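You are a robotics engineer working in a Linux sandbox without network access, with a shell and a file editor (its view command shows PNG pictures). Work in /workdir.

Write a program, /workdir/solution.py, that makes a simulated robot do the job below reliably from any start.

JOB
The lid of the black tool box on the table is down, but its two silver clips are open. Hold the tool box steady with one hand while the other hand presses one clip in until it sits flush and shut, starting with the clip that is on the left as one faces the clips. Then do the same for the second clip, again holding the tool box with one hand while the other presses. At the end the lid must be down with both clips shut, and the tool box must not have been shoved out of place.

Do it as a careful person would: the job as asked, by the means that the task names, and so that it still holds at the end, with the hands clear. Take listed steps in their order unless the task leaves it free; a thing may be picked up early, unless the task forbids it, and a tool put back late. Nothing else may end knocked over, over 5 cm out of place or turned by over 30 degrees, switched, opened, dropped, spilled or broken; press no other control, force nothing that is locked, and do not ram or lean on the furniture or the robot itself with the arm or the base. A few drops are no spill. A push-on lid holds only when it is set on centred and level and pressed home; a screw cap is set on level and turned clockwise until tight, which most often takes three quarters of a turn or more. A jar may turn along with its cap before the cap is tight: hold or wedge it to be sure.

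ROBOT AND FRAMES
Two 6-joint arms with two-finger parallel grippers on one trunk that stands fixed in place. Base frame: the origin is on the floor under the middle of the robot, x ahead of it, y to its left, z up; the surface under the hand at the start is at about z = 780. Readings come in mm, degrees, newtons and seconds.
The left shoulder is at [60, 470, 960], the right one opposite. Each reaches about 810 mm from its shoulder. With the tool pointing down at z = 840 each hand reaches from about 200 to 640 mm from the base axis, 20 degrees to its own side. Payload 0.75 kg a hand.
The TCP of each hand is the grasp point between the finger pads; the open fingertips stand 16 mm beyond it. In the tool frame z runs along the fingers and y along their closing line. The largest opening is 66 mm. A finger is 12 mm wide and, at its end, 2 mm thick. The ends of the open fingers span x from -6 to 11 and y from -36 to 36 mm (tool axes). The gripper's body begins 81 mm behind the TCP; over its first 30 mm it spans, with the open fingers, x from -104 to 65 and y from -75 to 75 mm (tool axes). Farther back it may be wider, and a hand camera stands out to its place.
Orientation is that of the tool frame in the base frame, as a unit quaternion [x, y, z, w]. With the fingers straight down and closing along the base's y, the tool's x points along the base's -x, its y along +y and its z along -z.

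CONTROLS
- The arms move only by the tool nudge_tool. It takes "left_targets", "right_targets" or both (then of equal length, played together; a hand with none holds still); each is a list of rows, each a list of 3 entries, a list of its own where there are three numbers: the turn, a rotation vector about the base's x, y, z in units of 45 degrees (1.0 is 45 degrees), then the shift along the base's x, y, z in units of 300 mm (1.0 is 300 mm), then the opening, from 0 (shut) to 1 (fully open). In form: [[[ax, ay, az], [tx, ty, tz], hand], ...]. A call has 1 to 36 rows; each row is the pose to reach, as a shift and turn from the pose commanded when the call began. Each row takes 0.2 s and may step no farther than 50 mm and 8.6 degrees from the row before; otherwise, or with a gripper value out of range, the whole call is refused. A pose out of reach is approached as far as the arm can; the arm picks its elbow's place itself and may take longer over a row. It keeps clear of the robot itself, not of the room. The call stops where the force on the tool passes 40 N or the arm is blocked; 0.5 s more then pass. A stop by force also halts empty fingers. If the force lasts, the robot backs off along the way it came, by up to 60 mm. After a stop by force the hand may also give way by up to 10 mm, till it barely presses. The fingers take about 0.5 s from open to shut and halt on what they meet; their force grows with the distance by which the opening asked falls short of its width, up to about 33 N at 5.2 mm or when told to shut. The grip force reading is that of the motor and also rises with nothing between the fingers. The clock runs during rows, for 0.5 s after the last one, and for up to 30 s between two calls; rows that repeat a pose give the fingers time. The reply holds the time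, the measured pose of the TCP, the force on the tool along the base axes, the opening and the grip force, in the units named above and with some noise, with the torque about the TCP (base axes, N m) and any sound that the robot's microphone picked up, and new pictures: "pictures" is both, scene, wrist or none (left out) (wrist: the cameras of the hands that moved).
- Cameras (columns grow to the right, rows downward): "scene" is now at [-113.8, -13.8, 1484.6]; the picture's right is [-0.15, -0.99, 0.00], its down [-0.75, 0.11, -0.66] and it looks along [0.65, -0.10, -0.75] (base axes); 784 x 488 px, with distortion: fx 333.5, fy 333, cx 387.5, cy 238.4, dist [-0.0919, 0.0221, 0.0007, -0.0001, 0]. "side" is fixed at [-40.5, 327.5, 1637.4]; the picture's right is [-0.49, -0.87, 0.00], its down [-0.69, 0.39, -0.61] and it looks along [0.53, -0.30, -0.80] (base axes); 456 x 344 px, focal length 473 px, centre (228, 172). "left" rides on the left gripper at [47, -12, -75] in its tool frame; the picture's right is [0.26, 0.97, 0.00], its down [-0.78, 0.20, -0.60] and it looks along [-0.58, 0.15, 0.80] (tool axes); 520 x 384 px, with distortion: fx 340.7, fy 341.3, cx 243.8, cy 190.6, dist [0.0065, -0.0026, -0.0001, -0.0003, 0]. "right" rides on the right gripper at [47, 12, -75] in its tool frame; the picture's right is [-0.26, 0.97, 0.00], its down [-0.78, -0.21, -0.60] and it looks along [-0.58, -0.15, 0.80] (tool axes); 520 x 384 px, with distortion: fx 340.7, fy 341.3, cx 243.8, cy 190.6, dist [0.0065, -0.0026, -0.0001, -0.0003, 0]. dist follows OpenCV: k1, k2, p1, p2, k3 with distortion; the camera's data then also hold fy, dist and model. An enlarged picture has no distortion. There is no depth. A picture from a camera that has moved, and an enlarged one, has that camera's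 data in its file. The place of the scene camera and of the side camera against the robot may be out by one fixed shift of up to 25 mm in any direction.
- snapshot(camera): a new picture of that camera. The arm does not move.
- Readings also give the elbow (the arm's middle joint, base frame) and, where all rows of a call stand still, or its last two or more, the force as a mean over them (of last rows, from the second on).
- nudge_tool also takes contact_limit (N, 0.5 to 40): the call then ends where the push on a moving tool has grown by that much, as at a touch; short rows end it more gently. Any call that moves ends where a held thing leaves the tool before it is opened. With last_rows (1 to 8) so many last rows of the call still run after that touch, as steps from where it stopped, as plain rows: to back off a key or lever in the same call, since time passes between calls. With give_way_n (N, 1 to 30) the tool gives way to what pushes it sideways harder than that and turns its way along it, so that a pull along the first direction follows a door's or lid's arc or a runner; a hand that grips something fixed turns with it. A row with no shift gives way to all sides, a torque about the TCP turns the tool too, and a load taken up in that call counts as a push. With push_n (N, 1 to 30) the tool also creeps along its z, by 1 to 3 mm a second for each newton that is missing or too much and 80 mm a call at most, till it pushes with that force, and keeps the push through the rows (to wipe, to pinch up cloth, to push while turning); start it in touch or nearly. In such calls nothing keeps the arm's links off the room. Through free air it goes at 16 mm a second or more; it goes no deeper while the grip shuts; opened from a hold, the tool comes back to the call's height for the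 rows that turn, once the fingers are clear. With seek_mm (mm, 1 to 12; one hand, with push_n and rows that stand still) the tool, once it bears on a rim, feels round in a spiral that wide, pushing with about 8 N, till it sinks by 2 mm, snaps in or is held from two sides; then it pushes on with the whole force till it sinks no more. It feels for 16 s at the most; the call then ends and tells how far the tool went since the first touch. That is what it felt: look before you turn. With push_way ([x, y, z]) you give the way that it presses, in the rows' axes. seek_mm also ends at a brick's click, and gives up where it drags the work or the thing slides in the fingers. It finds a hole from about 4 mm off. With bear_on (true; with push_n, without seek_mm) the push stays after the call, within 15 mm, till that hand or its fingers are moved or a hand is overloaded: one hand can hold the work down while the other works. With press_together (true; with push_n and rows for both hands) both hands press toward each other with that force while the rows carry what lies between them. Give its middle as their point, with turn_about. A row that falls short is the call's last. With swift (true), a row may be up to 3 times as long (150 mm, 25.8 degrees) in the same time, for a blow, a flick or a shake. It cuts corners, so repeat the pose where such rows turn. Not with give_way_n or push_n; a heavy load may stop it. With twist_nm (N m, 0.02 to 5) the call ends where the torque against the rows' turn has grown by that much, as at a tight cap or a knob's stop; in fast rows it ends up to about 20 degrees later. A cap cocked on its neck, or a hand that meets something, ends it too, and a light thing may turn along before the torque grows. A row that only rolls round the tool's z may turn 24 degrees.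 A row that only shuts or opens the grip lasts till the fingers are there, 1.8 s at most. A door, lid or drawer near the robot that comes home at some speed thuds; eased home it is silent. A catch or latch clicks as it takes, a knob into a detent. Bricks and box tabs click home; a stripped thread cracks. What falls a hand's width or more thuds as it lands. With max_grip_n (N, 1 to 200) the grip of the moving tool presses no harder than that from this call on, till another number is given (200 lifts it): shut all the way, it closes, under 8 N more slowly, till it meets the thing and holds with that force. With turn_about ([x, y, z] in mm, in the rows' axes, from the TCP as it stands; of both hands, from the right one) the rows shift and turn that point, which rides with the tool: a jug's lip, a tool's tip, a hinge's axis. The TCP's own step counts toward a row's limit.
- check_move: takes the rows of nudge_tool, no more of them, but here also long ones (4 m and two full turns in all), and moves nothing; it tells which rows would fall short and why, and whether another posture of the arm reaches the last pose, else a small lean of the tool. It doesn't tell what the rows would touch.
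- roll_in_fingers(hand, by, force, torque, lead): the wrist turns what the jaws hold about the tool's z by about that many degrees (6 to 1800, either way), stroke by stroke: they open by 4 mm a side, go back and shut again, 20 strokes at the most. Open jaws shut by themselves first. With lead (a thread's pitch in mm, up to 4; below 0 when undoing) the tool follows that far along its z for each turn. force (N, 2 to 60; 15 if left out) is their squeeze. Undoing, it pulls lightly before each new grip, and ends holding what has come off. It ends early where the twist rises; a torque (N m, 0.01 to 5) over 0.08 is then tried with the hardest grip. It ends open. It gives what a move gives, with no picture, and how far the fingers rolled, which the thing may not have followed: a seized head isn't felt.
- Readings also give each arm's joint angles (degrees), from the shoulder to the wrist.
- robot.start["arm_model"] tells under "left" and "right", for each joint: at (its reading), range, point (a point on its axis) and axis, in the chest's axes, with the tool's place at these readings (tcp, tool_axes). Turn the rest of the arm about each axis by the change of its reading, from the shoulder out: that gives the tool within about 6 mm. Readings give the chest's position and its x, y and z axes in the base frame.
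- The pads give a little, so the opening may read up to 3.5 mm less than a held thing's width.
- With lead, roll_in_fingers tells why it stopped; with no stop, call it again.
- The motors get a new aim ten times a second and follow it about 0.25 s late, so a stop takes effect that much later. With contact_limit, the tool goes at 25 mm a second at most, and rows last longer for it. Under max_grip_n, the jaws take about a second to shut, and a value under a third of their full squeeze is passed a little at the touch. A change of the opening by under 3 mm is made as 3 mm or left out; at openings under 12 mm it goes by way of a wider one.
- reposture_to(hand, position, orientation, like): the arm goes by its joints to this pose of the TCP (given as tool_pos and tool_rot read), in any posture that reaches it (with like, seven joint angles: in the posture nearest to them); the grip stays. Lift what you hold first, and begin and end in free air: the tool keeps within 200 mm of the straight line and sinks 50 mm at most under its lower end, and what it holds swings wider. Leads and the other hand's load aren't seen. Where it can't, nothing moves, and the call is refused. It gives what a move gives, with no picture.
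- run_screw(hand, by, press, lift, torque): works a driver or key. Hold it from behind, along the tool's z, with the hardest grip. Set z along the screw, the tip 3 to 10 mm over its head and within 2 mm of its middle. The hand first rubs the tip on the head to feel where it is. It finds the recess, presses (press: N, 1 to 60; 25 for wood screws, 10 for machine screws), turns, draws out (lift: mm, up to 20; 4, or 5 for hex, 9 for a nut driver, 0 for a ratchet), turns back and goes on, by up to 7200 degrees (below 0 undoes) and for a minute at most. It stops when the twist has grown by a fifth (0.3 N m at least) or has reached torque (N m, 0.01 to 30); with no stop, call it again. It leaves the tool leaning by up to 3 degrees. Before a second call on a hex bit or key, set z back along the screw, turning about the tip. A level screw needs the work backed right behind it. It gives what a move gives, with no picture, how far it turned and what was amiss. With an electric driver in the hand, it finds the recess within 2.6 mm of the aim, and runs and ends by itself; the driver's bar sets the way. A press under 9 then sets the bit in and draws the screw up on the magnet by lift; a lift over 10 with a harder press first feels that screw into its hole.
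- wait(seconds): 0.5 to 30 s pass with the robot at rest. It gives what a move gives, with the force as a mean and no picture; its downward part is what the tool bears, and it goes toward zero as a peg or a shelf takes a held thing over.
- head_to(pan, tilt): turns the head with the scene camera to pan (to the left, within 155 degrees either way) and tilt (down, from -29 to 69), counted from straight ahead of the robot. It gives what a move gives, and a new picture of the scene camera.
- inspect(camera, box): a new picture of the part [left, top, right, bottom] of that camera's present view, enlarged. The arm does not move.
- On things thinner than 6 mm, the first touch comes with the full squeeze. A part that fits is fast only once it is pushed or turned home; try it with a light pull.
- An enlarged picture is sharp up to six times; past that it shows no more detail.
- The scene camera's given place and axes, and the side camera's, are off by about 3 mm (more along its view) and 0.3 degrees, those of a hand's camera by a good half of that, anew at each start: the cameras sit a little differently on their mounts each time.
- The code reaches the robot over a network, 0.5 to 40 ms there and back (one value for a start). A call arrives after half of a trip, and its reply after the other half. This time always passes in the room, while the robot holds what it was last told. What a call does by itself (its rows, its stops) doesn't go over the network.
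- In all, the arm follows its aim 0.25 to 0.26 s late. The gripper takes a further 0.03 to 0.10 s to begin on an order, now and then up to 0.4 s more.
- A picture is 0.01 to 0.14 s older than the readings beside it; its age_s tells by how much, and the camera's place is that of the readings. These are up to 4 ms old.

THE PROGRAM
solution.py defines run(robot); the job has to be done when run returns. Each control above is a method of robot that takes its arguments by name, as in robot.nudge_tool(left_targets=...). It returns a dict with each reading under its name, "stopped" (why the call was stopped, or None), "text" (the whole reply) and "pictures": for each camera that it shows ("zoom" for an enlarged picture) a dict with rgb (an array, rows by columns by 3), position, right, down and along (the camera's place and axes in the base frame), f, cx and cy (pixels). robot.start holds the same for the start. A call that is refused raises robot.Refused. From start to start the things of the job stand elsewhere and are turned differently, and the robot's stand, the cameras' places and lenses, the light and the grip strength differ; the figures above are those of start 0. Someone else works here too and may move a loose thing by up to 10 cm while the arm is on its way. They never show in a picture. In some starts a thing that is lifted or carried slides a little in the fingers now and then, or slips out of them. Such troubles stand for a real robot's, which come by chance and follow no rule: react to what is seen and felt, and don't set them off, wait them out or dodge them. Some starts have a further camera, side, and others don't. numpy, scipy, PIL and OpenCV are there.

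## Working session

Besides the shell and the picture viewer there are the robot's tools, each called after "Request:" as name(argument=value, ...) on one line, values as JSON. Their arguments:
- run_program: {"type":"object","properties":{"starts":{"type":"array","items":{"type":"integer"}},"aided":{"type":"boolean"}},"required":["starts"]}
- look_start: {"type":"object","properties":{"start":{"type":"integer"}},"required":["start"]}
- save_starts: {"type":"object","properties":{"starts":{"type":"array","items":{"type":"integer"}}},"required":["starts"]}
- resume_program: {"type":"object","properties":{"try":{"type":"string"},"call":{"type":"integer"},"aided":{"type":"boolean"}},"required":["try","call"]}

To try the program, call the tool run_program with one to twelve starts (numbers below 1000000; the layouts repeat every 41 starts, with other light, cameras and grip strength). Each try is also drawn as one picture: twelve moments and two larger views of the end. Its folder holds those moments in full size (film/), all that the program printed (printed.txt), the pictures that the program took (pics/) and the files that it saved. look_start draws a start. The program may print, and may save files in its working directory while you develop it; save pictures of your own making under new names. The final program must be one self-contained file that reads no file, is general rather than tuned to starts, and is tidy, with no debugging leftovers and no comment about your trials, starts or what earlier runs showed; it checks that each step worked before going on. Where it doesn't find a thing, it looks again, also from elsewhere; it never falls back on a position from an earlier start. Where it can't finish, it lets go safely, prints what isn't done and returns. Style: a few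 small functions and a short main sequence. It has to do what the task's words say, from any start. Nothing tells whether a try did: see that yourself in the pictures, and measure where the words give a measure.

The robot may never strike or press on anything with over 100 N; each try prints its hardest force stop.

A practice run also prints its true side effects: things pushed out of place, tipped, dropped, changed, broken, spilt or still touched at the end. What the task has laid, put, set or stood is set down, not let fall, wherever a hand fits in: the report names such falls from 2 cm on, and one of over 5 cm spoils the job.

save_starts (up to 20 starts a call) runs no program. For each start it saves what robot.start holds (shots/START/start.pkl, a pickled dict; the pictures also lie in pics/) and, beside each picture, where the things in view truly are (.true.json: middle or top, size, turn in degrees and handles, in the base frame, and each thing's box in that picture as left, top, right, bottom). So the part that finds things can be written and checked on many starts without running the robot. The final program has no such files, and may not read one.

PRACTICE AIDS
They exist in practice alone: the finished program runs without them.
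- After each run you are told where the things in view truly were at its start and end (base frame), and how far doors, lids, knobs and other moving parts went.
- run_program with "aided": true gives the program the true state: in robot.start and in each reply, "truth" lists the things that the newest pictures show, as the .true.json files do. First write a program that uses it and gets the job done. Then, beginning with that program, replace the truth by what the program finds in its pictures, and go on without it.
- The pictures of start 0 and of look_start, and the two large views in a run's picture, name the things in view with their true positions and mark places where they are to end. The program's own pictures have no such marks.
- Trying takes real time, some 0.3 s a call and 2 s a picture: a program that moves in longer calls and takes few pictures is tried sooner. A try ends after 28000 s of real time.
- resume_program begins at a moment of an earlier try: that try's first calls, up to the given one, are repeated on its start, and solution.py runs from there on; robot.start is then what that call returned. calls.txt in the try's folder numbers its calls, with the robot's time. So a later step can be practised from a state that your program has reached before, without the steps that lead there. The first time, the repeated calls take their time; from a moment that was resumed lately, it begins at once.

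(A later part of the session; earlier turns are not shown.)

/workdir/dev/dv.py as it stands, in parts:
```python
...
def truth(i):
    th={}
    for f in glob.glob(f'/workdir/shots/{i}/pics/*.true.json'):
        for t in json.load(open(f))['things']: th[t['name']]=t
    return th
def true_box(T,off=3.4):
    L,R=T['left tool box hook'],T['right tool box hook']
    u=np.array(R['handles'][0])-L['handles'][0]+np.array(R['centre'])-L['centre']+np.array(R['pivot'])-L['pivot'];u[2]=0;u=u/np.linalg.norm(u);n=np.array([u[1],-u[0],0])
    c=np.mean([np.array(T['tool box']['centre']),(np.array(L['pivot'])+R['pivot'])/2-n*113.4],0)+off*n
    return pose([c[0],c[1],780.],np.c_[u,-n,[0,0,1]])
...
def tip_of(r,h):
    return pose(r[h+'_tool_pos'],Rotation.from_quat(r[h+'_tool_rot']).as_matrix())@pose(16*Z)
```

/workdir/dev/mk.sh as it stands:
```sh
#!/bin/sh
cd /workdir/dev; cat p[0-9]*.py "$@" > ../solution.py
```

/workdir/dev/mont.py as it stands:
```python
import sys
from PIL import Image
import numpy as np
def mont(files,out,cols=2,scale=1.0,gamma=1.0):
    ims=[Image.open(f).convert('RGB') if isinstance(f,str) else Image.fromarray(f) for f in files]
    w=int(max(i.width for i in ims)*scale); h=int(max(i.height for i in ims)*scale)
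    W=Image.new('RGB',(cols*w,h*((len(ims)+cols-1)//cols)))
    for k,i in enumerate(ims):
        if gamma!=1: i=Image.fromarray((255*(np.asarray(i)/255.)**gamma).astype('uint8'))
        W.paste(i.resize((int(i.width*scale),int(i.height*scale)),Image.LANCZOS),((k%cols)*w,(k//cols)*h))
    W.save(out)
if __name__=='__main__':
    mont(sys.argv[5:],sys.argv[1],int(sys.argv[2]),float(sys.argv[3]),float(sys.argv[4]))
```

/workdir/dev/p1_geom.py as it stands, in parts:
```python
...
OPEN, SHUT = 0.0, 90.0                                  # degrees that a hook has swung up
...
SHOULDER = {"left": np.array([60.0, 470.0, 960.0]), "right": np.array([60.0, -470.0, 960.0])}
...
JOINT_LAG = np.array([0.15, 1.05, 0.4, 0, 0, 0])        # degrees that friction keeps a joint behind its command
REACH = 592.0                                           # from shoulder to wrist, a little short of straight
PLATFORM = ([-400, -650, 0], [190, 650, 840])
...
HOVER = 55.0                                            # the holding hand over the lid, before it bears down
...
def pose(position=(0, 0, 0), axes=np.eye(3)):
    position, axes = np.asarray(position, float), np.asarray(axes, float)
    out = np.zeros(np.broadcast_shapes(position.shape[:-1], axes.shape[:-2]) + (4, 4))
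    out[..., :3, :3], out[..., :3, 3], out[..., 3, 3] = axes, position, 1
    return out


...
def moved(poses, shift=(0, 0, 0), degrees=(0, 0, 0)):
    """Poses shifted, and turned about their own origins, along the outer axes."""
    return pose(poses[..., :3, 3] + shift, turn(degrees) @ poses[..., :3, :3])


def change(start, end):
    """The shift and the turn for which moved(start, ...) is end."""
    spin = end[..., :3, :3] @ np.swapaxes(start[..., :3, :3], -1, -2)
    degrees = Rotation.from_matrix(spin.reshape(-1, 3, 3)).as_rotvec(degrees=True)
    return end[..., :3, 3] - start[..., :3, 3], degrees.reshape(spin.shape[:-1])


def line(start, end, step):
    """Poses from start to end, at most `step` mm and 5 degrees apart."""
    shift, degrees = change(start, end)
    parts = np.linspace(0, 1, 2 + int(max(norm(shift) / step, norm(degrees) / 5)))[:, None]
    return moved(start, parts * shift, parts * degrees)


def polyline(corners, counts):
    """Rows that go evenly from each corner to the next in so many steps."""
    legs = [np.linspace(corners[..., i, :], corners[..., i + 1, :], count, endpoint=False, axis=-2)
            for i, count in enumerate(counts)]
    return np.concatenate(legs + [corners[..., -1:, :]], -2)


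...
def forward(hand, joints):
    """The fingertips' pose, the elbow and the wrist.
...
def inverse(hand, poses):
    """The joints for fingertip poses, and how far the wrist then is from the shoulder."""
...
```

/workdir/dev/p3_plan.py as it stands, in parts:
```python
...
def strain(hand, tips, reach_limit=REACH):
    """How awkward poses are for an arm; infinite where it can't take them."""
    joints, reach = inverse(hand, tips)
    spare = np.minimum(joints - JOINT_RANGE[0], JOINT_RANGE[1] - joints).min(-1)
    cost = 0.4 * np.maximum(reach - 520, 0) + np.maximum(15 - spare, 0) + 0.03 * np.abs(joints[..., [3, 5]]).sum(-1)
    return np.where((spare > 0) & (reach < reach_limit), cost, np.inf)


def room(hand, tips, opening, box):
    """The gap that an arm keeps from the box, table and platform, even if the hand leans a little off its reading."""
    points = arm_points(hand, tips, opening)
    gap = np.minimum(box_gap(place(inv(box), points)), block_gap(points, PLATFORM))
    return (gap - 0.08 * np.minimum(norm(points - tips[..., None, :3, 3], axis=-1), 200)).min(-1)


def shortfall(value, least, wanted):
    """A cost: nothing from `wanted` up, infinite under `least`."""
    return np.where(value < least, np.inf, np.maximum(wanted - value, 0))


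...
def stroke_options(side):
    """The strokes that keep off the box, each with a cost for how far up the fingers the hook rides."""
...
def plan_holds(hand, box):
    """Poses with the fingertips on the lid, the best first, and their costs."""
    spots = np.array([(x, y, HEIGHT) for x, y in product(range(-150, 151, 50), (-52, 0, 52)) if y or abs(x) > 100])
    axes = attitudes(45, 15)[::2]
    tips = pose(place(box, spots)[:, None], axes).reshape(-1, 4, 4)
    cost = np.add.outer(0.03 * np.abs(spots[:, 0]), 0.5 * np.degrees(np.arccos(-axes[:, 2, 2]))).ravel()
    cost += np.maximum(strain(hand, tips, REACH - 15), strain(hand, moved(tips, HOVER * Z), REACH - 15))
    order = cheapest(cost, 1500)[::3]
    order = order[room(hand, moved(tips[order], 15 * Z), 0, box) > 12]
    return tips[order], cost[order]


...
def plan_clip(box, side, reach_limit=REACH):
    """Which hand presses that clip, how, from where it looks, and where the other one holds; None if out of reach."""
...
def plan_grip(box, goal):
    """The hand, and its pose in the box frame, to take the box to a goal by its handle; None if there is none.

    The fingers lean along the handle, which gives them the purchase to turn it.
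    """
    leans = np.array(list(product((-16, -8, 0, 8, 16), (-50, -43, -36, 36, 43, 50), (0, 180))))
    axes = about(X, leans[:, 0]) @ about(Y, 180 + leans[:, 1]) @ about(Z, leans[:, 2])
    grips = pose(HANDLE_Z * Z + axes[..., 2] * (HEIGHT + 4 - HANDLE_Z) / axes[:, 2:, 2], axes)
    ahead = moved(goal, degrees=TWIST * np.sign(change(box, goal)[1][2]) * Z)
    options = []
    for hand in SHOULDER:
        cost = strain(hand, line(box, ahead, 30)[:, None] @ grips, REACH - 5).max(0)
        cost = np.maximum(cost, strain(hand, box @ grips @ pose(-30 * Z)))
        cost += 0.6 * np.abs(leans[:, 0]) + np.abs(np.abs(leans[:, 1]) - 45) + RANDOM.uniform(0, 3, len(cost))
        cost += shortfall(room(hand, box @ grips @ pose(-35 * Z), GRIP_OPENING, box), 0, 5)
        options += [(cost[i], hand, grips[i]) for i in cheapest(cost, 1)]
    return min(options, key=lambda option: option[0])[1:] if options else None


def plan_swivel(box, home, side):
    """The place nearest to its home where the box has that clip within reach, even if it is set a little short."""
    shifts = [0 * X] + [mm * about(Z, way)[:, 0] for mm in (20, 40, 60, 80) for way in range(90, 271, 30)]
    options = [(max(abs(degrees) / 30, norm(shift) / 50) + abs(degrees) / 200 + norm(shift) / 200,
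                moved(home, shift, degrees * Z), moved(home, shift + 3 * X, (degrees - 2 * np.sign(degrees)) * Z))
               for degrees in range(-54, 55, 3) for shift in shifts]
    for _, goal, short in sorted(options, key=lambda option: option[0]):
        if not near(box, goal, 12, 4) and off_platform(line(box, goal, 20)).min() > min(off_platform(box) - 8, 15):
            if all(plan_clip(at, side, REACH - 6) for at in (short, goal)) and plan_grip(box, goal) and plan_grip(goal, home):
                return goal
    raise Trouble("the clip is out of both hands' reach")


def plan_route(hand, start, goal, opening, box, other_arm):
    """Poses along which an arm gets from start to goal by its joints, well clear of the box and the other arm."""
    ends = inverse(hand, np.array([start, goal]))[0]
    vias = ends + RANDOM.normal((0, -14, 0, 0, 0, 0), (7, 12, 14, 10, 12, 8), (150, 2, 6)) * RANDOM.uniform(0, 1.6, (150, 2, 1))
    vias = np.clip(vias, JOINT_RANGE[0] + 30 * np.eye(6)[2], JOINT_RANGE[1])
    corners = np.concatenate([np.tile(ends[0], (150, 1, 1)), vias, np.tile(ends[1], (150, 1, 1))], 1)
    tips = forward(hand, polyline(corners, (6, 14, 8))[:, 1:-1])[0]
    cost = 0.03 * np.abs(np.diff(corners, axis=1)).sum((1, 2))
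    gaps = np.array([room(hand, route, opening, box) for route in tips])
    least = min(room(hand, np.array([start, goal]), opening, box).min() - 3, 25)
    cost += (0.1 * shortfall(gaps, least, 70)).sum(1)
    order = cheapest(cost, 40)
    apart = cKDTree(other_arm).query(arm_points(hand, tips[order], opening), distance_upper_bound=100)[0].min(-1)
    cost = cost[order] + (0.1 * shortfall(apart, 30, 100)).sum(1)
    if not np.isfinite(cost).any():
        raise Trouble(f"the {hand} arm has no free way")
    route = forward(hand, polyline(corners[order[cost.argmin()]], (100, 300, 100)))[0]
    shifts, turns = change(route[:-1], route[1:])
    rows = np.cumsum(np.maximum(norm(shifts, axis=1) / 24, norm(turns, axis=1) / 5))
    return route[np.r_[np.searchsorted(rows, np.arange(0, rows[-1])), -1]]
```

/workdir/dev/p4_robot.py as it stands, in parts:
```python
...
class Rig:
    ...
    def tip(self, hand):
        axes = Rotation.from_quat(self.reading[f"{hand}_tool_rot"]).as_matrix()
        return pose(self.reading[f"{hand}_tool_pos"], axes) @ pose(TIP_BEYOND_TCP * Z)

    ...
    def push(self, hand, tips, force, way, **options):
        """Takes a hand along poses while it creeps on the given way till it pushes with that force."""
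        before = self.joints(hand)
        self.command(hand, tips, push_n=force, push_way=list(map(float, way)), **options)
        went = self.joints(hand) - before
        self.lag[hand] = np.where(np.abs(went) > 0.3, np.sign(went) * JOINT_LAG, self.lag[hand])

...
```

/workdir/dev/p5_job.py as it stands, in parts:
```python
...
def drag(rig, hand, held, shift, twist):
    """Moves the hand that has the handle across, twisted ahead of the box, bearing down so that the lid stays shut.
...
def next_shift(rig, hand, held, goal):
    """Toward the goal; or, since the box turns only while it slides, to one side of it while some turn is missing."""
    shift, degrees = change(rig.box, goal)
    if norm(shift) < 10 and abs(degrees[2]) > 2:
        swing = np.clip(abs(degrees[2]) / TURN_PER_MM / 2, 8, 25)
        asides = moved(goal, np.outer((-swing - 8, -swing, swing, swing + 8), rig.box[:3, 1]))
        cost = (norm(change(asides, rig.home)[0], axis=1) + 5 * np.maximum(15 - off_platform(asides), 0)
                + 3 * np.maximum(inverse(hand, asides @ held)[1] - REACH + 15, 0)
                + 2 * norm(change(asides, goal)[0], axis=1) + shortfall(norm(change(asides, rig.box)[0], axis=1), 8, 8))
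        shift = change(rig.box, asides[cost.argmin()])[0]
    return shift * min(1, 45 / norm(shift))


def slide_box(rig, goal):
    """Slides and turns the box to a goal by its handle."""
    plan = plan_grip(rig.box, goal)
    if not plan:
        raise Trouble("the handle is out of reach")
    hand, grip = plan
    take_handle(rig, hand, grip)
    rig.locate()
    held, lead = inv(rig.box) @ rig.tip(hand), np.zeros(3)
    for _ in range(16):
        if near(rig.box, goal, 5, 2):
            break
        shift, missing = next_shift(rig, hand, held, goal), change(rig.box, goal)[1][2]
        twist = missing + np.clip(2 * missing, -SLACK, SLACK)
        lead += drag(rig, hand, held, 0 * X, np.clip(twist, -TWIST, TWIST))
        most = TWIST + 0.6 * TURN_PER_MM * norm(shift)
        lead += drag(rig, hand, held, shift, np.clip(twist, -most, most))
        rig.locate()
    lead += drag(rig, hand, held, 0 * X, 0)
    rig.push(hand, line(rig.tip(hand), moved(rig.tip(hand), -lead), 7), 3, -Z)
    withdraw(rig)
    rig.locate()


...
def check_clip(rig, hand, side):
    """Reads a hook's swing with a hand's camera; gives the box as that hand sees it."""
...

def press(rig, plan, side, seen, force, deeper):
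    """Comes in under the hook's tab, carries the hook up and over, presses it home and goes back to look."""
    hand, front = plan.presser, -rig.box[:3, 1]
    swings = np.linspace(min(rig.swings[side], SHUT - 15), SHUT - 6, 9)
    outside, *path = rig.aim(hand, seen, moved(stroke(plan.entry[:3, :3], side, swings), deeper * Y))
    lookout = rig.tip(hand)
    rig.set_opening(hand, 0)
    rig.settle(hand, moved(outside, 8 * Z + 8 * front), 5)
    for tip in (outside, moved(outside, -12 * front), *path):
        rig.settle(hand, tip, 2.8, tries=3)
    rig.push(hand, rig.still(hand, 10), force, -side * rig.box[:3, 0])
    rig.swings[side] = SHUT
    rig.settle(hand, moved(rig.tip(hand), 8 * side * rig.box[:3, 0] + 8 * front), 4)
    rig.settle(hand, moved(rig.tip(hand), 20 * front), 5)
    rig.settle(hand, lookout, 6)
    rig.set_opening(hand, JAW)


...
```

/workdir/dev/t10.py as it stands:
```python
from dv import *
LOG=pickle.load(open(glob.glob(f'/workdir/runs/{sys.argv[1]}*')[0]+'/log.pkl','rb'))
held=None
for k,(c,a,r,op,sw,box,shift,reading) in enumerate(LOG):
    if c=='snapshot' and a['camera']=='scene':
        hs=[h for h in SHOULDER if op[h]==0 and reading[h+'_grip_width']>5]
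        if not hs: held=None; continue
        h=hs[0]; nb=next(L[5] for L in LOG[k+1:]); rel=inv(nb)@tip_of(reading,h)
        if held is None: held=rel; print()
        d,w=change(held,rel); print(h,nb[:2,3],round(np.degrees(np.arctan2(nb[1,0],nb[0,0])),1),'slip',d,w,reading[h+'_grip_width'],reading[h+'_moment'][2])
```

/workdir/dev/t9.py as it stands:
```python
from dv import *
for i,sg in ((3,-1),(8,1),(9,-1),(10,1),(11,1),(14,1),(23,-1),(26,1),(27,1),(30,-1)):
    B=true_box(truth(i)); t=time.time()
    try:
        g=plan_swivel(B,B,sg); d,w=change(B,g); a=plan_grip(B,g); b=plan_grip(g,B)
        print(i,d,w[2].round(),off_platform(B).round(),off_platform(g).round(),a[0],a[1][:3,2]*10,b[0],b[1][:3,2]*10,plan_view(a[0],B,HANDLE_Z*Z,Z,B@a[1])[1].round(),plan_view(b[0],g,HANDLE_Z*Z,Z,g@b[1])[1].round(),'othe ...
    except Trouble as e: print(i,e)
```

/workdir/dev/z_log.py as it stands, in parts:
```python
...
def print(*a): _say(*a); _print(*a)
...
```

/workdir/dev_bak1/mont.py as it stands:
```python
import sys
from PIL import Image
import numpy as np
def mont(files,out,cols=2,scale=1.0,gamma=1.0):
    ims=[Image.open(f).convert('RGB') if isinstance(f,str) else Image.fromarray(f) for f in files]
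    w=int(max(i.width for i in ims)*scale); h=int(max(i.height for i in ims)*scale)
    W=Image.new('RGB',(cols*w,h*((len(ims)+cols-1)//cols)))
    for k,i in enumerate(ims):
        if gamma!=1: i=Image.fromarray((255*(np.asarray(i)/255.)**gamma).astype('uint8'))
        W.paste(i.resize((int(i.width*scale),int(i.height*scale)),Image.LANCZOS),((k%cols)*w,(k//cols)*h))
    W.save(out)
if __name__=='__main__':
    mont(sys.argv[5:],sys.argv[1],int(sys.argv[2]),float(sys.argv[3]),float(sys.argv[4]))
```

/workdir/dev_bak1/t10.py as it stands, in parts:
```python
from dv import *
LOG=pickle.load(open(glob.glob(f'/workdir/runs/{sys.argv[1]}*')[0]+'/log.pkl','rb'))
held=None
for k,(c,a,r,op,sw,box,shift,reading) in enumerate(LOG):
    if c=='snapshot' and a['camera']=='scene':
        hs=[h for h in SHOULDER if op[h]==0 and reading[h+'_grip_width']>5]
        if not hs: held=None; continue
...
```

```bash
cd /workdir/dev; cat > t30.py <<'E'
from dv import *
run,h,a,b=sys.argv[1],sys.argv[2],int(sys.argv[3]),int(sys.argv[4])
LOG=pickle.load(open(f'/workdir/runs/{run}/log.pkl','rb'))
for k,(c,ar,r,op,sw,box,shift,reading) in enumerate(LOG):
    n=k+2
    if a<=n<=b:
        q,re=inverse(h,tip_of(reading,h)); print(n,c[:5],q,round(re),np.array(reading[h+'_joint angles']),'F',np.array(reading[h+'_wrist_force']),reading['time_s'])
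E
python t30.py 016_start23 left 101 119; python t30.py 016_start23 left 171 173; grep -n "^ *17[12]" ../runs/016_start23/calls.txt | cut -c1-300; python - <<'E'
import os; os.chdir('/workdir/dev')
from dv import *
LOG=pickle.load(open(f'/workdir/runs/016_start23/log.pkl','rb'))
t=tip_of(LOG[169][7],'left')@pose(-16*Z); rows=LOG[170][1]['left_targets']
for r in rows:
    p=moved(t,np.array(r[1])*300,np.array(r[0])*45)@pose(16*Z); q,re=inverse('left',p); print(p[:3,3],q,round(re))
print(LOG[170][2].keys())
E
```

```text
101 snaps [-21.2  52.   71.1 -85.3  50.   73. ] 493 [ 21.2  40.7   0.   82.4  85.3  50.1 -73. ] F [-18.6   7.2   3.6] 138.9
102 nudge [-21.4  52.1  70.8 -85.4  50.1  73. ] 494 [ 21.4  40.9   0.   82.1  85.4  50.1 -73. ] F [-9.2  5.3  4.3] 144.8
103 nudge [-23.5  72.7  42.1 -80.2  47.1  62.1] 565 [ 23.5  61.5   0.   53.3  80.2  47.1 -62.2] F [-24.9  11.5   6.9] 147.1
104 nudge [-24.4  73.9  41.3 -80.8  45.6  62.9] 567 [ 24.4  62.7   0.   52.5  80.7  45.6 -62.8] F [-23.6  12.2   7.9] 147.8
105 nudge [-25.6  73.9  41.  -81.1  44.4  62.7] 568 [ 25.6  62.7   0.   52.3  81.2  44.5 -62.9] F [-3.2  3.2 -4.6] 148.9
106 nudge [-26.9  73.9  41.1 -82.   43.5  62.8] 567 [ 26.8  62.7   0.   52.3  82.1  43.6 -62.9] F [-14.1   8.8   6.4] 150.1
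107 nudge [-26.9  74.   41.  -81.   43.4  61. ] 568 [ 26.9  62.7   0.   52.2  80.9  43.5 -61. ] F [-2.3  1.3 -8.4] 151.0
108 nudge [-26.9  73.7  40.3 -79.6  43.5  59.6] 569 [ 26.8  62.6   0.   51.3  79.3  43.6 -59.4] F [-2.9  1.5 -8.9] 151.7
109 nudge [-26.8  73.1  40.8 -80.1  43.5  60.2] 568 [ 26.8  61.9   0.   51.9  80.   43.6 -60.2] F [ 31.3 -14.6 -13.8] 152.7
110 nudge [-26.6  73.   38.5 -78.7  44.1  58.7] 572 [ 26.6  61.7   0.   49.7  78.6  44.2 -58.7] F [-25.2  13.7   4. ] 153.6
111 nudge [-26.7  74.2  36.4 -77.8  44.7  56.6] 576 [ 26.7  63.    0.   47.6  77.7  44.7 -56.7] F [-27.1  15.7   6.4] 154.3
112 nudge [-26.9  74.2  37.5 -78.2  44.5  57.4] 574 [ 26.9  63.    0.   48.6  78.   44.5 -57.3] F [ 9.3 -1.8  3.7] 155.2
113 nudge [-26.9  74.7  34.8 -75.8  44.4  54.5] 578 [ 26.9  63.6   0.   45.9  75.6  44.6 -54.4] F [-29.  14.   6.] 156.1
114 nudge [-26.8  75.   32.5 -73.8  45.1  51.7] 582 [ 26.8  63.8   0.   43.6  73.7  45.2 -51.6] F [-29.1  13.5   4.3] 156.8
115 nudge [-26.6  75.   30.9 -72.5  45.9  49.4] 584 [ 26.6  63.8   0.   41.9  72.4  46.  -49.4] F [-2.4  0.1 -6.2] 157.9
116 nudge [-26.5  75.   30.3 -71.6  46.3  48.2] 585 [ 26.6  63.8   0.   41.4  71.5  46.3 -48. ] F [-4.2  0.9 -9. ] 158.6
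117 nudge [-26.5  74.7  30.5 -71.5  46.4  48.3] 585 [ 26.5  63.4   0.   41.8  71.4  46.4 -48.3] F [ 14.8  -6.2 -11. ] 159.5
118 nudge [-26.3  74.2  30.7 -71.2  46.3  48.3] 584 [ 26.3  62.9   0.   42.   71.2  46.3 -48.4] F [13.5 -6.5 -1.8] 160.7
119 nudge [-23.2  66.8  44.8 -75.8  47.5  56.3] 560 [ 23.2  55.7   0.   55.8  75.7  47.7 -56.3] F [ 28.1 -13.8  -8.3] 162.0
171 nudge [-12.1 -19.   85.3  -0.3 113.5 -12.2] 446 [ 12.1 -30.3   0.   96.5   0.3 113.6  12.2] F [5.4 1.  3.9] 269.8
172 nudge [ -7.2 -35.4  74.7  -6.3 114.8 -12.6] 482 [  5.5 -46.6   0.   85.9   7.2 115.   11.3] F [ 3.1 -1.6 -8.6] 272.5
173 nudge [ -2.1 -35.5  74.7  -8.9 115.1  -9.2] 482 [  0.9 -46.7   0.   85.9   9.6 115.4   8.3] F [ 3.7 -1.  -6.8] 274.0
171:171 269.8 s nudge_tool
172:172 272.5 s nudge_tool
[ 232.5  430.9 1158. ] [-12.4 -19.   84.5  -0.3 113.5 -12.2] 448
[ 222.6  430.4 1176.2] [-12.7 -22.1  82.7  -0.8 113.8 -13.1] 455
[ 210.1  430.5 1195. ] [-13.1 -25.4  80.8  -1.3 114.  -14. ] 462
[ 195.8  431.1 1213.1] [-13.4 -28.7  78.8  -1.9 114.3 -14.9] 468
[ 179.7  432.4 1230.3] [-13.7 -32.   76.9  -2.4 114.5 -15.8] 475
[ 161.8  434.3 1246.4] [-14.1 -35.3  74.9  -2.9 114.8 -16.7] 481
[ 172.1  432.3 1242.3] [-13.8 -33.2  74.9  -2.9 114.8 -16.7] 481
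[ 135.2  438.2 1261. ] [ 165.9  -32.6   73.1   19.1  169.8 -177. ] 487
[ 145.9  435.6 1257.9] [ 165.9  -34.7   73.1   19.1  169.8 -177. ] 487
[ 154.8  422.4 1260.8] [ 165.9  -35.8   72.6   38.4  170.1 -153.9] 488
[ 143.8  424.7 1264.4] [ 165.6  -33.7   72.6   38.4  170.1 -153.9] 488
[ 172.9  405.1 1262.8] [-14.4 -32.9  72.  -10.  111.8 -11.6] 490
[ 181.   391.9 1265.7] [-14.4 -31.3  71.6 -13.  110.4  -8.9] 492
[ 190.1  376.3 1269.4] [-14.4 -29.5  71.  -16.6 108.7  -5.7] 493
[ 198.1  362.1 1273. ] [-14.4 -27.7  70.5 -19.9 107.1  -2.7] 495
[ 205.7  348.  1276.9] [-14.4 -26.   69.9 -23.2 105.5   0.3] 497
[ 213.7  333.1 1281.5] [-14.4 -24.2  69.4 -26.8 103.8   3.5] 498
[ 221.5  318.5 1286.5] [-14.4 -22.3  68.8 -30.4 102.1   6.8] 500
[ 229.   304.3 1291.8] [-14.4 -20.4  68.2 -34.  100.4  10. ] 502
[ 237.1  289.6 1297.9] [-14.4 -18.4  67.6 -37.8  98.5  13.5] 504
[ 244.5  276.5 1304. ] [-14.4 -16.6  67.  -41.4  96.8  16.7] 505
[ 252.5  263.2 1310.9] [-14.3 -14.6  66.4 -45.3  95.   20.2] 507
[ 261.3  249.7 1318.6] [-14.3 -12.4  65.8 -49.4  93.   23.9] 509
[ 270.4  237.2 1326.8] [-14.3 -10.3  65.1 -53.5  91.   27.6] 511
dict_keys(['stopped', 'text', 'time_s', 'left_tool_pos', 'left_tool_rot', 'left_wrist_force', 'left_moment', 'left_grip_width', 'left_grip_force', 'left_joint angles', 'left_elbow', 'left hand out of reach, approached as far as the arm can', 'right_tool_pos', 'right_tool_rot', 'right_wrist_force', 'right_still pressing with', 'right_moment', 'right_grip_width', 'right_grip_force', 'right_joint angles', 'right_elbow', "left joints allow a turn about the tool's z of", 'chest position', 'chest axes', 'head pan, tilt', 'stops so far', 'truth', 'pictures'])
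```

```bash
cd /workdir/dev; cat > t31.py <<'E'
from dv import *
import os
bins=[400,480,510,530,545,555,565,575,585,610]
print(' '*14,bins)
for f in sorted(glob.glob('/workdir/runs/01[4-9]*/log.pkl')):
    R=[]
    for c,ar,r,op,sw,box,shift,reading in pickle.load(open(f,'rb')):
        if c!='nudge_tool' or 'push_n' in ar: continue
        h='left' if 'left_targets' in ar else 'right'
        if reading[h+'_grip_width']>5 and op[h]==0: continue
        q,re=inverse(h,tip_of(reading,h)); R.append((re,norm(reading[h+'_wrist_force'])))
    R=np.array(R); print(f.split('/')[-2].ljust(14),' '.join('%4.0f'%R[(R[:,0]>=a)&(R[:,0]<b),1].max() if ((R[:,0]>=a)&(R[:,0]<b)).any() else '   -' for a,b in zip(bins,bins[1:])))
d=pickle.load(open('/workdir/shots/0/start.pkl','rb')); print([j['range'] for j in d['arm_model']['left']['joints']] if 'joints' in d['arm_model']['left'] else d['arm_model']['left'])
E
python t31.py
```

```text
               [400, 480, 510, 530, 545, 555, 565, 575, 585, 610]
014_start0       20   28   27   21   22    -    -    -    -
014_start1       20   25   18    -    -    -    -    -    -
014_start14      18   25   23   21   22   24   23   23    -
014_start2       21   25   28   23   23    -    -    -    -
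014_start3       17   23   22   25    -   23   18    -    -
014_start4       19   23   24   22    -    -   17    -    -
015_start0       19   20   27   27    -    -    -    -    -
015_start10      21   24   25   27   27   26    -    -    -
015_start12      21   16   18    -    -    -    -    -    -
015_start3       15   23   24   27   23    -    -    -    -
015_start5       19   21   25   18    -    -    -    -    -
015_start7       20   22   25   18    -   25    -    -    -
015_start8       16   19   23   27   28   28   26    -    -
015_start9       18   19   25   27   29   31   28   28    -
016_start11      16   24   25   28   25   28   27    -    -
016_start15      22   21   19   10   21    -    -    -    -
016_start18      22   10   21   25   22    -    -    -    -
016_start20      19   23    8   20   11    5    -    -    -
016_start22      18   18   21    -    -   24    -    -    -
016_start23      18   21   24   25   32   32   37   39   39
016_start27      20   20   24   31   28   30   30   30    -
016_start29      23   21   20   14    -    -    -    -    -
016_start6       16   22   18   22   31   26   35    9    -
016_start7       18   24   16    -    -   25    -    -    -
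{'at': [31.94, -8.78, 0.0, 88.73, 0.11, 100.59, 31.88], 'range': [[-175.0, 175.0], [-104.0, 70.0], [0.0, 0.0], [2.0, 178.0], [-175.0, 175.0], [-105.0, 126.0], [-175.0, 175.0]], 'point': [[60.0, 470.0, -48.1], [60.0, 470.0, 0.0], [60.0, 470.0, 0.0], [71.1, 463.1, 305.6], [238.2, 358.9, 340.5], [321.7, 306.8, 357.9], [320.8, 307.2, 253.2]], 'axis': [[0.0, 0.0, -1.0], [0.529, 0.8486, 0.0], [0.0, 0.0, 0.0], [0.529, 0.8486, 0.0], [-0.8356, 0.5209, -0.1745], [0.5293, 0.8484, -0.0019], [0.009, -0.0034, 1.0]], 'slides': [False, False, False, False, False, False, False], 'tcp': [320.0, 307.5, 158.2], 'tool_axes': [[-1.0, 0.0006, 0.0082], [0.0006, 1.0, 0.0034], [-0.0082, 0.0034, -1.0]]}
```

```bash
cd /workdir/dev; cat > t32.py <<'E'
from dv import *
# least possible peak reach of a stroke, per layout and clip
for i in range(31):
    B=true_box(truth(i)); s=f'{i:2d} yaw {np.degrees(np.arctan2(B[1,0],B[0,0])):4.0f} '
    for side in(-1,1):
        strokes,ride=stroke_options(side); best=[]
        for hand in SHOULDER:
            ok=np.isfinite(strain(hand,B@strokes,700)).all(-1); r=inverse(hand,B@strokes)[1].max(-1); r[~ok]=999
            o=np.argsort(r)[:200]; o=o[room(hand,B@strokes[o],0,B)[:,1:].min(-1)>0]
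            best.append(r[o[0]] if len(o) else 999)
        s+=f' | {min(best):4.0f}'
    print(s)
E
python t32.py | paste - - ; cat > t33.py <<'E'
import dv
from dv import *
for lim in (584,574,566):
  dv.REACH=lim+6; print(lim)
  for i,sg in ((3,-1),(8,1),(9,-1),(10,1),(11,1),(14,1),(23,-1),(26,1),(27,1),(30,-1)):
    B=true_box(truth(i))
    try:
        g=plan_swivel(B,B,sg); d,w=change(B,g); print(f'{i}: {norm(d):.0f}mm {w[2]:.0f}deg',end=' | ',flush=True)
    except Trouble as e: print(i,'none',end=' | ')
  print()
E
python t33.py
```

```text
 0 yaw  170  |  520 |  229	 1 yaw  -55  |  402 |  363
 2 yaw  177  |  494 |  271	 3 yaw  106  |  999 |  999
 4 yaw -115  |  288 |  380	 5 yaw -176  |  505 |  319
 6 yaw   18  |  267 |  557	 7 yaw  -14  |  233 |  425
 8 yaw   72  |  999 |  999	 9 yaw  114  |  999 |  999
10 yaw   25  |  501 |  999	11 yaw   69  |  527 |  999
12 yaw -137  |  340 |  374	13 yaw -158  |  476 |  378
14 yaw   71  |  999 |  999	15 yaw  -90  |  432 |  349
16 yaw  -31  |  334 |  375	17 yaw -130  |  386 |  390
18 yaw  -90  |  344 |  384	19 yaw  -90  |  351 |  240
20 yaw  -90  |  348 |  446	21 yaw -160  |  447 |  364
22 yaw -101  |  307 |  549	23 yaw  144  |  999 |  364
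24 yaw    1  |  280 |  516	25 yaw  -13  |  377 |  508
26 yaw   26  |  480 |  999	27 yaw   71  |  559 |  999
28 yaw -141  |  421 |  372	29 yaw  -76  |  999 |  267
30 yaw  144  |  999 |  363	
584
3: 40mm -33deg | 8: 40mm 27deg | 9: 60mm -45deg | 10: 60mm -39deg | 11: 40mm 30deg | 14: 60mm 33deg | 23: 20mm 18deg | 26: 60mm -33deg | 27: 40mm 30deg | 30: 20mm 12deg | 
574
3: 40mm -36deg | 8: 40mm 30deg | 9: 60mm -45deg | 10: 60mm -42deg | 11: 40mm 30deg | 14: 60mm 36deg | 23: 0mm 21deg | 26: 60mm -33deg | 27: 40mm 33deg | 30: 20mm 15deg | 
566
3: 40mm -36deg | 8: 40mm 30deg | 9: 60mm -45deg | 10: 60mm -42deg | 11: 40mm 30deg | 14: 60mm 36deg | 23: 20mm 21deg | 26: 60mm -36deg | 27: 40mm 33deg | 30: 20mm 15deg | 
```

```bash
cd /workdir/dev; for r in 016_start11 016_start23 016_start27; do echo == $r; grep -E "^(locate|plan_s|take_h|putting)" ../runs/$r/full.txt | sed -E 's/locate //; s/ 0\.[0-9]+ \[\(.*//; s/ +/ /g' | tr '\n' ' ' | sed -E 's/(plan_s|take_h)/\n\1/g' | cut -c1-900; echo; done; python t10.py 016_start23 | head -24
```

```text
== 016_start11
#9 [405. 10.5 69.4] #12 [404.7 10.3 69.4] #17 [388.9 -3.4 69.4] #20 [388.8 -3.6 69.5] #23 [388.9 -3.8 69.5] #27 [388.9 -4. 69.6] #59 [394.8 -2.7 70.9] #60 [394.8 -2.6 70.9] 
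plan_s [369.5 30.9 99.6] [-20. 34.6 30. ] #65 [394.7 -2.9 70.9] 
take_h left [-6.8 0. -7.3] [ 6.3 8. 13.9] 9.8 #73 [393.8 -2.3 71. ] #80 [361.6 28.2 82.2] #88 [395.1 28.6 91.6] #93 [370.1 36.5 98.8] #101 [368.3 29. 98.5] #109 [367.6 28.6 98.4] #113 [367.6 28.8 98.4] #116 [367.3 28.7 98.5] #121 [367.8 28.7 98.4] #153 [370.3 28. 97.8] #154 [370.4 28. 97.8] #159 [370.4 28.2 97.8] 
take_h right [ 6.8 0. -7.3] [ 7.6 14.2 12.2] 9.8 #167 [370. 28. 97.8] #173 [389.8 -1.1 89.9] #178 [420.6 -7.6 80.5] #187 [388.5 -4.4 69.2] #199 [380.1 2.3 71.1] putting the box back: the box is not back in its place #200 [380.2 2.4 71. ] #205 [380.2 2.4 71.1] 
take_h right [ 5.9 0. -8.1] [ 6.9 16.4 8.5] 9.8 #213 [379.4 2.8 71.1] #218 [390.2 -3.1 69.6] #230 [391.4 -5. 69.7] 

== 016_start23
#9 [447.1 -45.6 144.5] #12 [447. -45.6 144.7] #17 [428.8 -56.9 144.7] 
plan_s [428.9 -36.5 162.6] [ 0. 20. 18.] #21 [428.5 -57.8 144.3] 
take_h right [-6.8 -2. -7. ] [4.7 5.8 3.1] 11.3 #29 [428.3 -57.6 144.3] #36 [435.2 -37. 149. ] #41 [430.3 -5.2 156.5] #46 [433.7 -40.9 162.3] #54 [431.4 -41.6 162.2] #59 [422.9 -32.1 162.5] #64 [426.1 -31.6 162.5] #69 [434.7 -40.4 162.2] #74 [434.3 -40.8 162.2] #79 [431.3 -40.4 162.2] #89 [431.3 -39.7 162. ] #94 [431.3 -40.6 162. ] #97 [431.2 -40.4 161.9] #100 [431.3 -40.1 162. ] #128 [431.5 -39.5 162. ] #132 [432. -39.5 161.5] #136 [431.9 -39.2 161.7] #143 [431.7 -39.8 161.9] #161 [431.8 -39.2 162. ] #166 [431.8 -39.5 161.9] #170 [431.8 -39.5 161.8] #179 [431.6 -39.2 162.1] #183 [431.7 -39.6 161.9] #187 [431.8 -39.3 161.9] #190 [431.7 -39.4 162.2] #220 [431.5 -39.5 161.8] #224 [431.6 -39.9 161.7] #227 [431.8 -39.5 161.8] #232 [431.3 -39.7 162. ] #251 [431.4 -39.4 162.1] #256 [431.6 -39.5 162.1] 
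take_h left [-6.8 1. -7.2] [ 7.5 10.2 -0.1] 10.8 #264 [431.5 -40.9 162. ] #270 [435.9 -59. 158. ] #275 [435.8 -34.8 152.4] #280 [432.3 -58.6 146.5] #293 [427.9 -60.4 146.5] 

== 016_start27
#8 [423.2 -20.3 71.3] #11 [423.2 -20.5 71.3] #16 [411.8 -5.2 71.4] #20 [411.7 -5.4 71.3] #24 [411.8 -5.6 71.3] #28 [411.9 -5.5 71.3] #63 [412.1 -6.3 71.3] #64 [412.1 -6.4 71.3] 
plan_s [376.7 14.3 101.4] [-34.6 20. 30. ] #68 [412.1 -6.4 71.3] 
take_h right [ 6.8 -1. -7.2] [2.2 5.4 4. ] 11.0 #79 [411.8 -6.4 71.3] #85 [376.5 14.6 80.1] #91 [394.7 16.1 88.2] #100 [379.2 14.7 94.9] #104 [389.2 16. 97.2] #109 [377.1 11.6 99.5] #118 [376.4 11.3 99.6] #122 [376.4 11.4 99.6] #126 [376.6 11.4 99.5] #131 [376.7 11. 99.6] #169 [376.3 11.6 99.7] #170 [376.2 11.6 99.7] #175 [376.2 11.7 99.7] 
take_h right [ 6.8 0. -7.3] [ 3.8 1.6 -0.8] 10.1 #183 [375.8 12.2 99.8] #189 [410.7 -2.6 91.3] #191 [438. -7.3 86.1] #196 [407.3 -4.4 77.1] #201 [419.1 -2. 74.3] #206 [403.1 -7.4 69.2] #215 [416.9 -2.3 70.2] #220 [417. -10.3 70.1] #225 [415.7 -10.3 70.3] #230 [406.2 -3.2 71. ] #235 [407.1 -2.2 70.9] #239 [410.5 -4.1 70.7] #247 [412.1 -3.9 70.5] 


right [428.3 -57.6] 144.3 slip [0. 0. 0.] [0. 0. 0.] 11.3 -0.22
right [435.2 -37. ] 149.0 slip [ 2.2 -1.1 -0.8] [-0.3  0.6 12.4] 15.3 -0.56
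right [430.3  -5.2] 156.5 slip [ 0.1 -1.2 -1.2] [-0.4 -0.5 11.2] 14.4 -0.44
right [433.7 -40.9] 162.3 slip [-1.8  1.2 -1.8] [0.4 0.6 4.7] 11.3 -0.51
right [431.4 -41.6] 162.2 slip [-2.5  1.  -1.5] [0.6 0.8 0.9] 11.2 0.01
right [422.9 -32.1] 162.5 slip [-2.5  0.2 -1.5] [-0.6 -0.4  1.2] 11.2 0.3
right [426.1 -31.6] 162.5 slip [-2.9  0.4 -1.5] [-0.1  0.   0.9] 11.2 -0.52
right [434.7 -40.4] 162.2 slip [-2.8  1.1 -1.6] [0.4 0.1 0.1] 11.0 0.48
right [434.3 -40.8] 162.2 slip [-2.5  1.2 -1.4] [0.3 0.5 0.7] 11.0 0.26
right [431.3 -40.4] 162.2 slip [-2.   1.3 -1.7] [ 0.  -0.1  0.4] 11.2 0.16

left [431.5 -40.9] 162.0 slip [0. 0. 0.] [0. 0. 0.] 10.8 0.1
left [435.9 -59. ] 158.0 slip [ 2.4  3.4 -0.2] [ -0.6   0.7 -12.6] 14.4 0.47
left [435.8 -34.8] 152.4 slip [ 4.2  3.2 -0.2] [ -0.1  -0.5 -12.5] 14.0 0.55
left [432.3 -58.6] 146.5 slip [ 4.5  1.9 -0.3] [-0.1  0.8 -6.8] 11.3 0.48
```

```bash
cd /workdir/dev; python - <<'E'
s=open('p1_geom.py').read()
s=s.replace('''REACH = 592.0                                           # from shoulder to wrist, a little short of straight''','''REACH = 574.0                                           # shoulder to wrist; a straighter arm reads friction as a blow''')
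open('p1_geom.py','w').write(s)
s=open('p3_plan.py').read()
s=s.replace("np.maximum(strain(hand, tips, REACH - 15), strain(hand, moved(tips, HOVER * Z), REACH - 15))","np.maximum(strain(hand, tips), strain(hand, moved(tips, HOVER * Z)))")
s=s.replace("@ grips, REACH - 5).max(0)","@ grips, REACH + 12).max(0)")
s=s.replace("strain(hand, box @ grips @ pose(-30 * Z)))","strain(hand, box @ grips @ pose(-30 * Z), REACH + 12))")
s=s.replace("plan_clip(at, side, REACH - 6)","plan_clip(at, side, REACH - 8)")
s=s.replace('''    tips = forward(hand, polyline(corners, (6, 14, 8))[:, 1:-1])[0]
    cost = 0.03 * np.abs(np.diff(corners, axis=1)).sum((1, 2))
''','''    tips, _, wrists = forward(hand, polyline(corners, (6, 14, 8))[:, 1:-1])
    cost = 0.03 * np.abs(np.diff(corners, axis=1)).sum((1, 2))
    cost += 0.1 * shortfall(norm((wrists - SHOULDER[hand])[..., :2], axis=-1).min(1), 70, 150)
''')
open('p3_plan.py','w').write(s)
s=open('p5_job.py').read()
s=s.replace("inverse(hand, asides @ held)[1] - REACH + 15, 0)","inverse(hand, asides @ held)[1] - REACH, 0)")
s=s.replace('''    lead += drag(rig, hand, held, 0 * X, 0)
    rig.push(hand, line(rig.tip(hand), moved(rig.tip(hand), -lead), 7), 3, -Z)
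''','''    rig.push(hand, line(rig.tip(hand), moved(rig.tip(hand), -lead), 7), 3, -Z)
    drag(rig, hand, held, 0 * X, 0)
''')
s=s.replace('''        press(rig, plan, side, seen, force, deeper)
        seen = check_clip(rig, plan.presser, side)
''','''        if rig.swings[side] < SHUT - 1:
            press(rig, plan, side, seen, force, deeper)
            seen = check_clip(rig, plan.presser, side)
''')
open('p5_job.py','w').write(s)
E
grep -n "REACH" p*.py; python t3.py | cut -c1-150 | grep -n None | cut -c1-80; python t9.py; ./mk.sh z_log.py
```

```text
p1_geom.py:48:REACH = 574.0                                           # shoulder to wrist; a straighter arm reads friction as a blow
p3_plan.py:12:def strain(hand, tips, reach_limit=REACH):
p3_plan.py:73:def plan_view(hand, box, spot, facing, work, reach_limit=REACH, nearest=150):
p3_plan.py:113:def plan_clip(box, side, reach_limit=REACH):
p3_plan.py:149:        cost = strain(hand, line(box, ahead, 30)[:, None] @ grips, REACH + 12).max(0)
p3_plan.py:150:        cost = np.maximum(cost, strain(hand, box @ grips @ pose(-30 * Z), REACH + 12))
p3_plan.py:165:            if all(plan_clip(at, side, REACH - 8) for at in (short, goal)) and plan_grip(box, goal) and plan_grip(goal, home):
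p5_job.py:70:                + 3 * np.maximum(inverse(hand, asides @ held)[1] - REACH, 0)
5: 3  | None                                                                    
10: 8  | None                                                                   
11: 9  | None                                                                   
12:10  | r c 28 z[ 0.4  0.8 -0.4] r499 z0 55 v  0 h[ 0. 52.]  0 | None          
13:11  | r c 51 z[ 0.5  0.6 -0.6] r534 z0 39 v  6 h[150.  52.]  0 | None        
16:14  | None                                                                   
25:23  | None                                                                   
28:26  | r c 28 z[ 0.4  0.8 -0.5] r496 z0 49 v 20 h[-50.  52.]  0 | None        
29:27  | r c 76 z[ 0.5  0.6 -0.6] r565 z0 45 v 17 h[100.  52.] 15 | None        
32:30  | None                                                                   
3 [-40.   0.   0.] -36.0 110.0 60.0 right [ 6.8  0.  -7.3] left [-6.8 -2.  -7. ] 29.0 26.0 other clip False 3
8 [-34.6  20.    0. ] 30.0 60.0 42.0 left [-6.8  0.  -7.3] left [-6.8  0.  -7.3] 23.0 11.0 other clip False 3
9 [-60.   0.   0.] -45.0 130.0 76.0 right [ 6.8  0.  -7.3] right [ 6.8 -1.  -7.2] 32.0 23.0 other clip False 4
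10 [  0. -60.   0.] -42.0 33.0 34.0 left [ 5.9  0.  -8.1] left [ 6.8  1.  -7.2] 19.0 21.0 other clip True 5
11 [-34.6  20.    0. ] 30.0 34.0 32.0 right [ 6.8  0.  -7.3] right [ 6.8  0.  -7.3] 23.0 24.0 other clip False 1
14 [-52.  30.   0.] 36.0 110.0 64.0 left [-6.8 -1.  -7.2] right [ 6.8 -1.  -7.2] 30.0 30.0 other clip False 3
23 [ 0. 20.  0.] 21.0 17.0 20.0 left [-6.8  2.  -7. ] left [-6.8  0.  -7.3] 14.0 25.0 other clip True 3
26 [-52. -30.   0.] -36.0 77.0 34.0 left [ 5.9  0.  -8.1] left [ 6.8  0.  -7.3] 16.0 22.0 other clip True 5
27 [-34.6  20.    0. ] 33.0 64.0 42.0 left [-6.8  0.  -7.3] right [ 6.8  0.  -7.3] 31.0 25.0 other clip False 2
30 [-17.3  10.    0. ] 15.0 44.0 25.0 left [-6.8  0.  -7.3] left [-5.9  0.  -8.1] 21.0 17.0 other clip True 2
```

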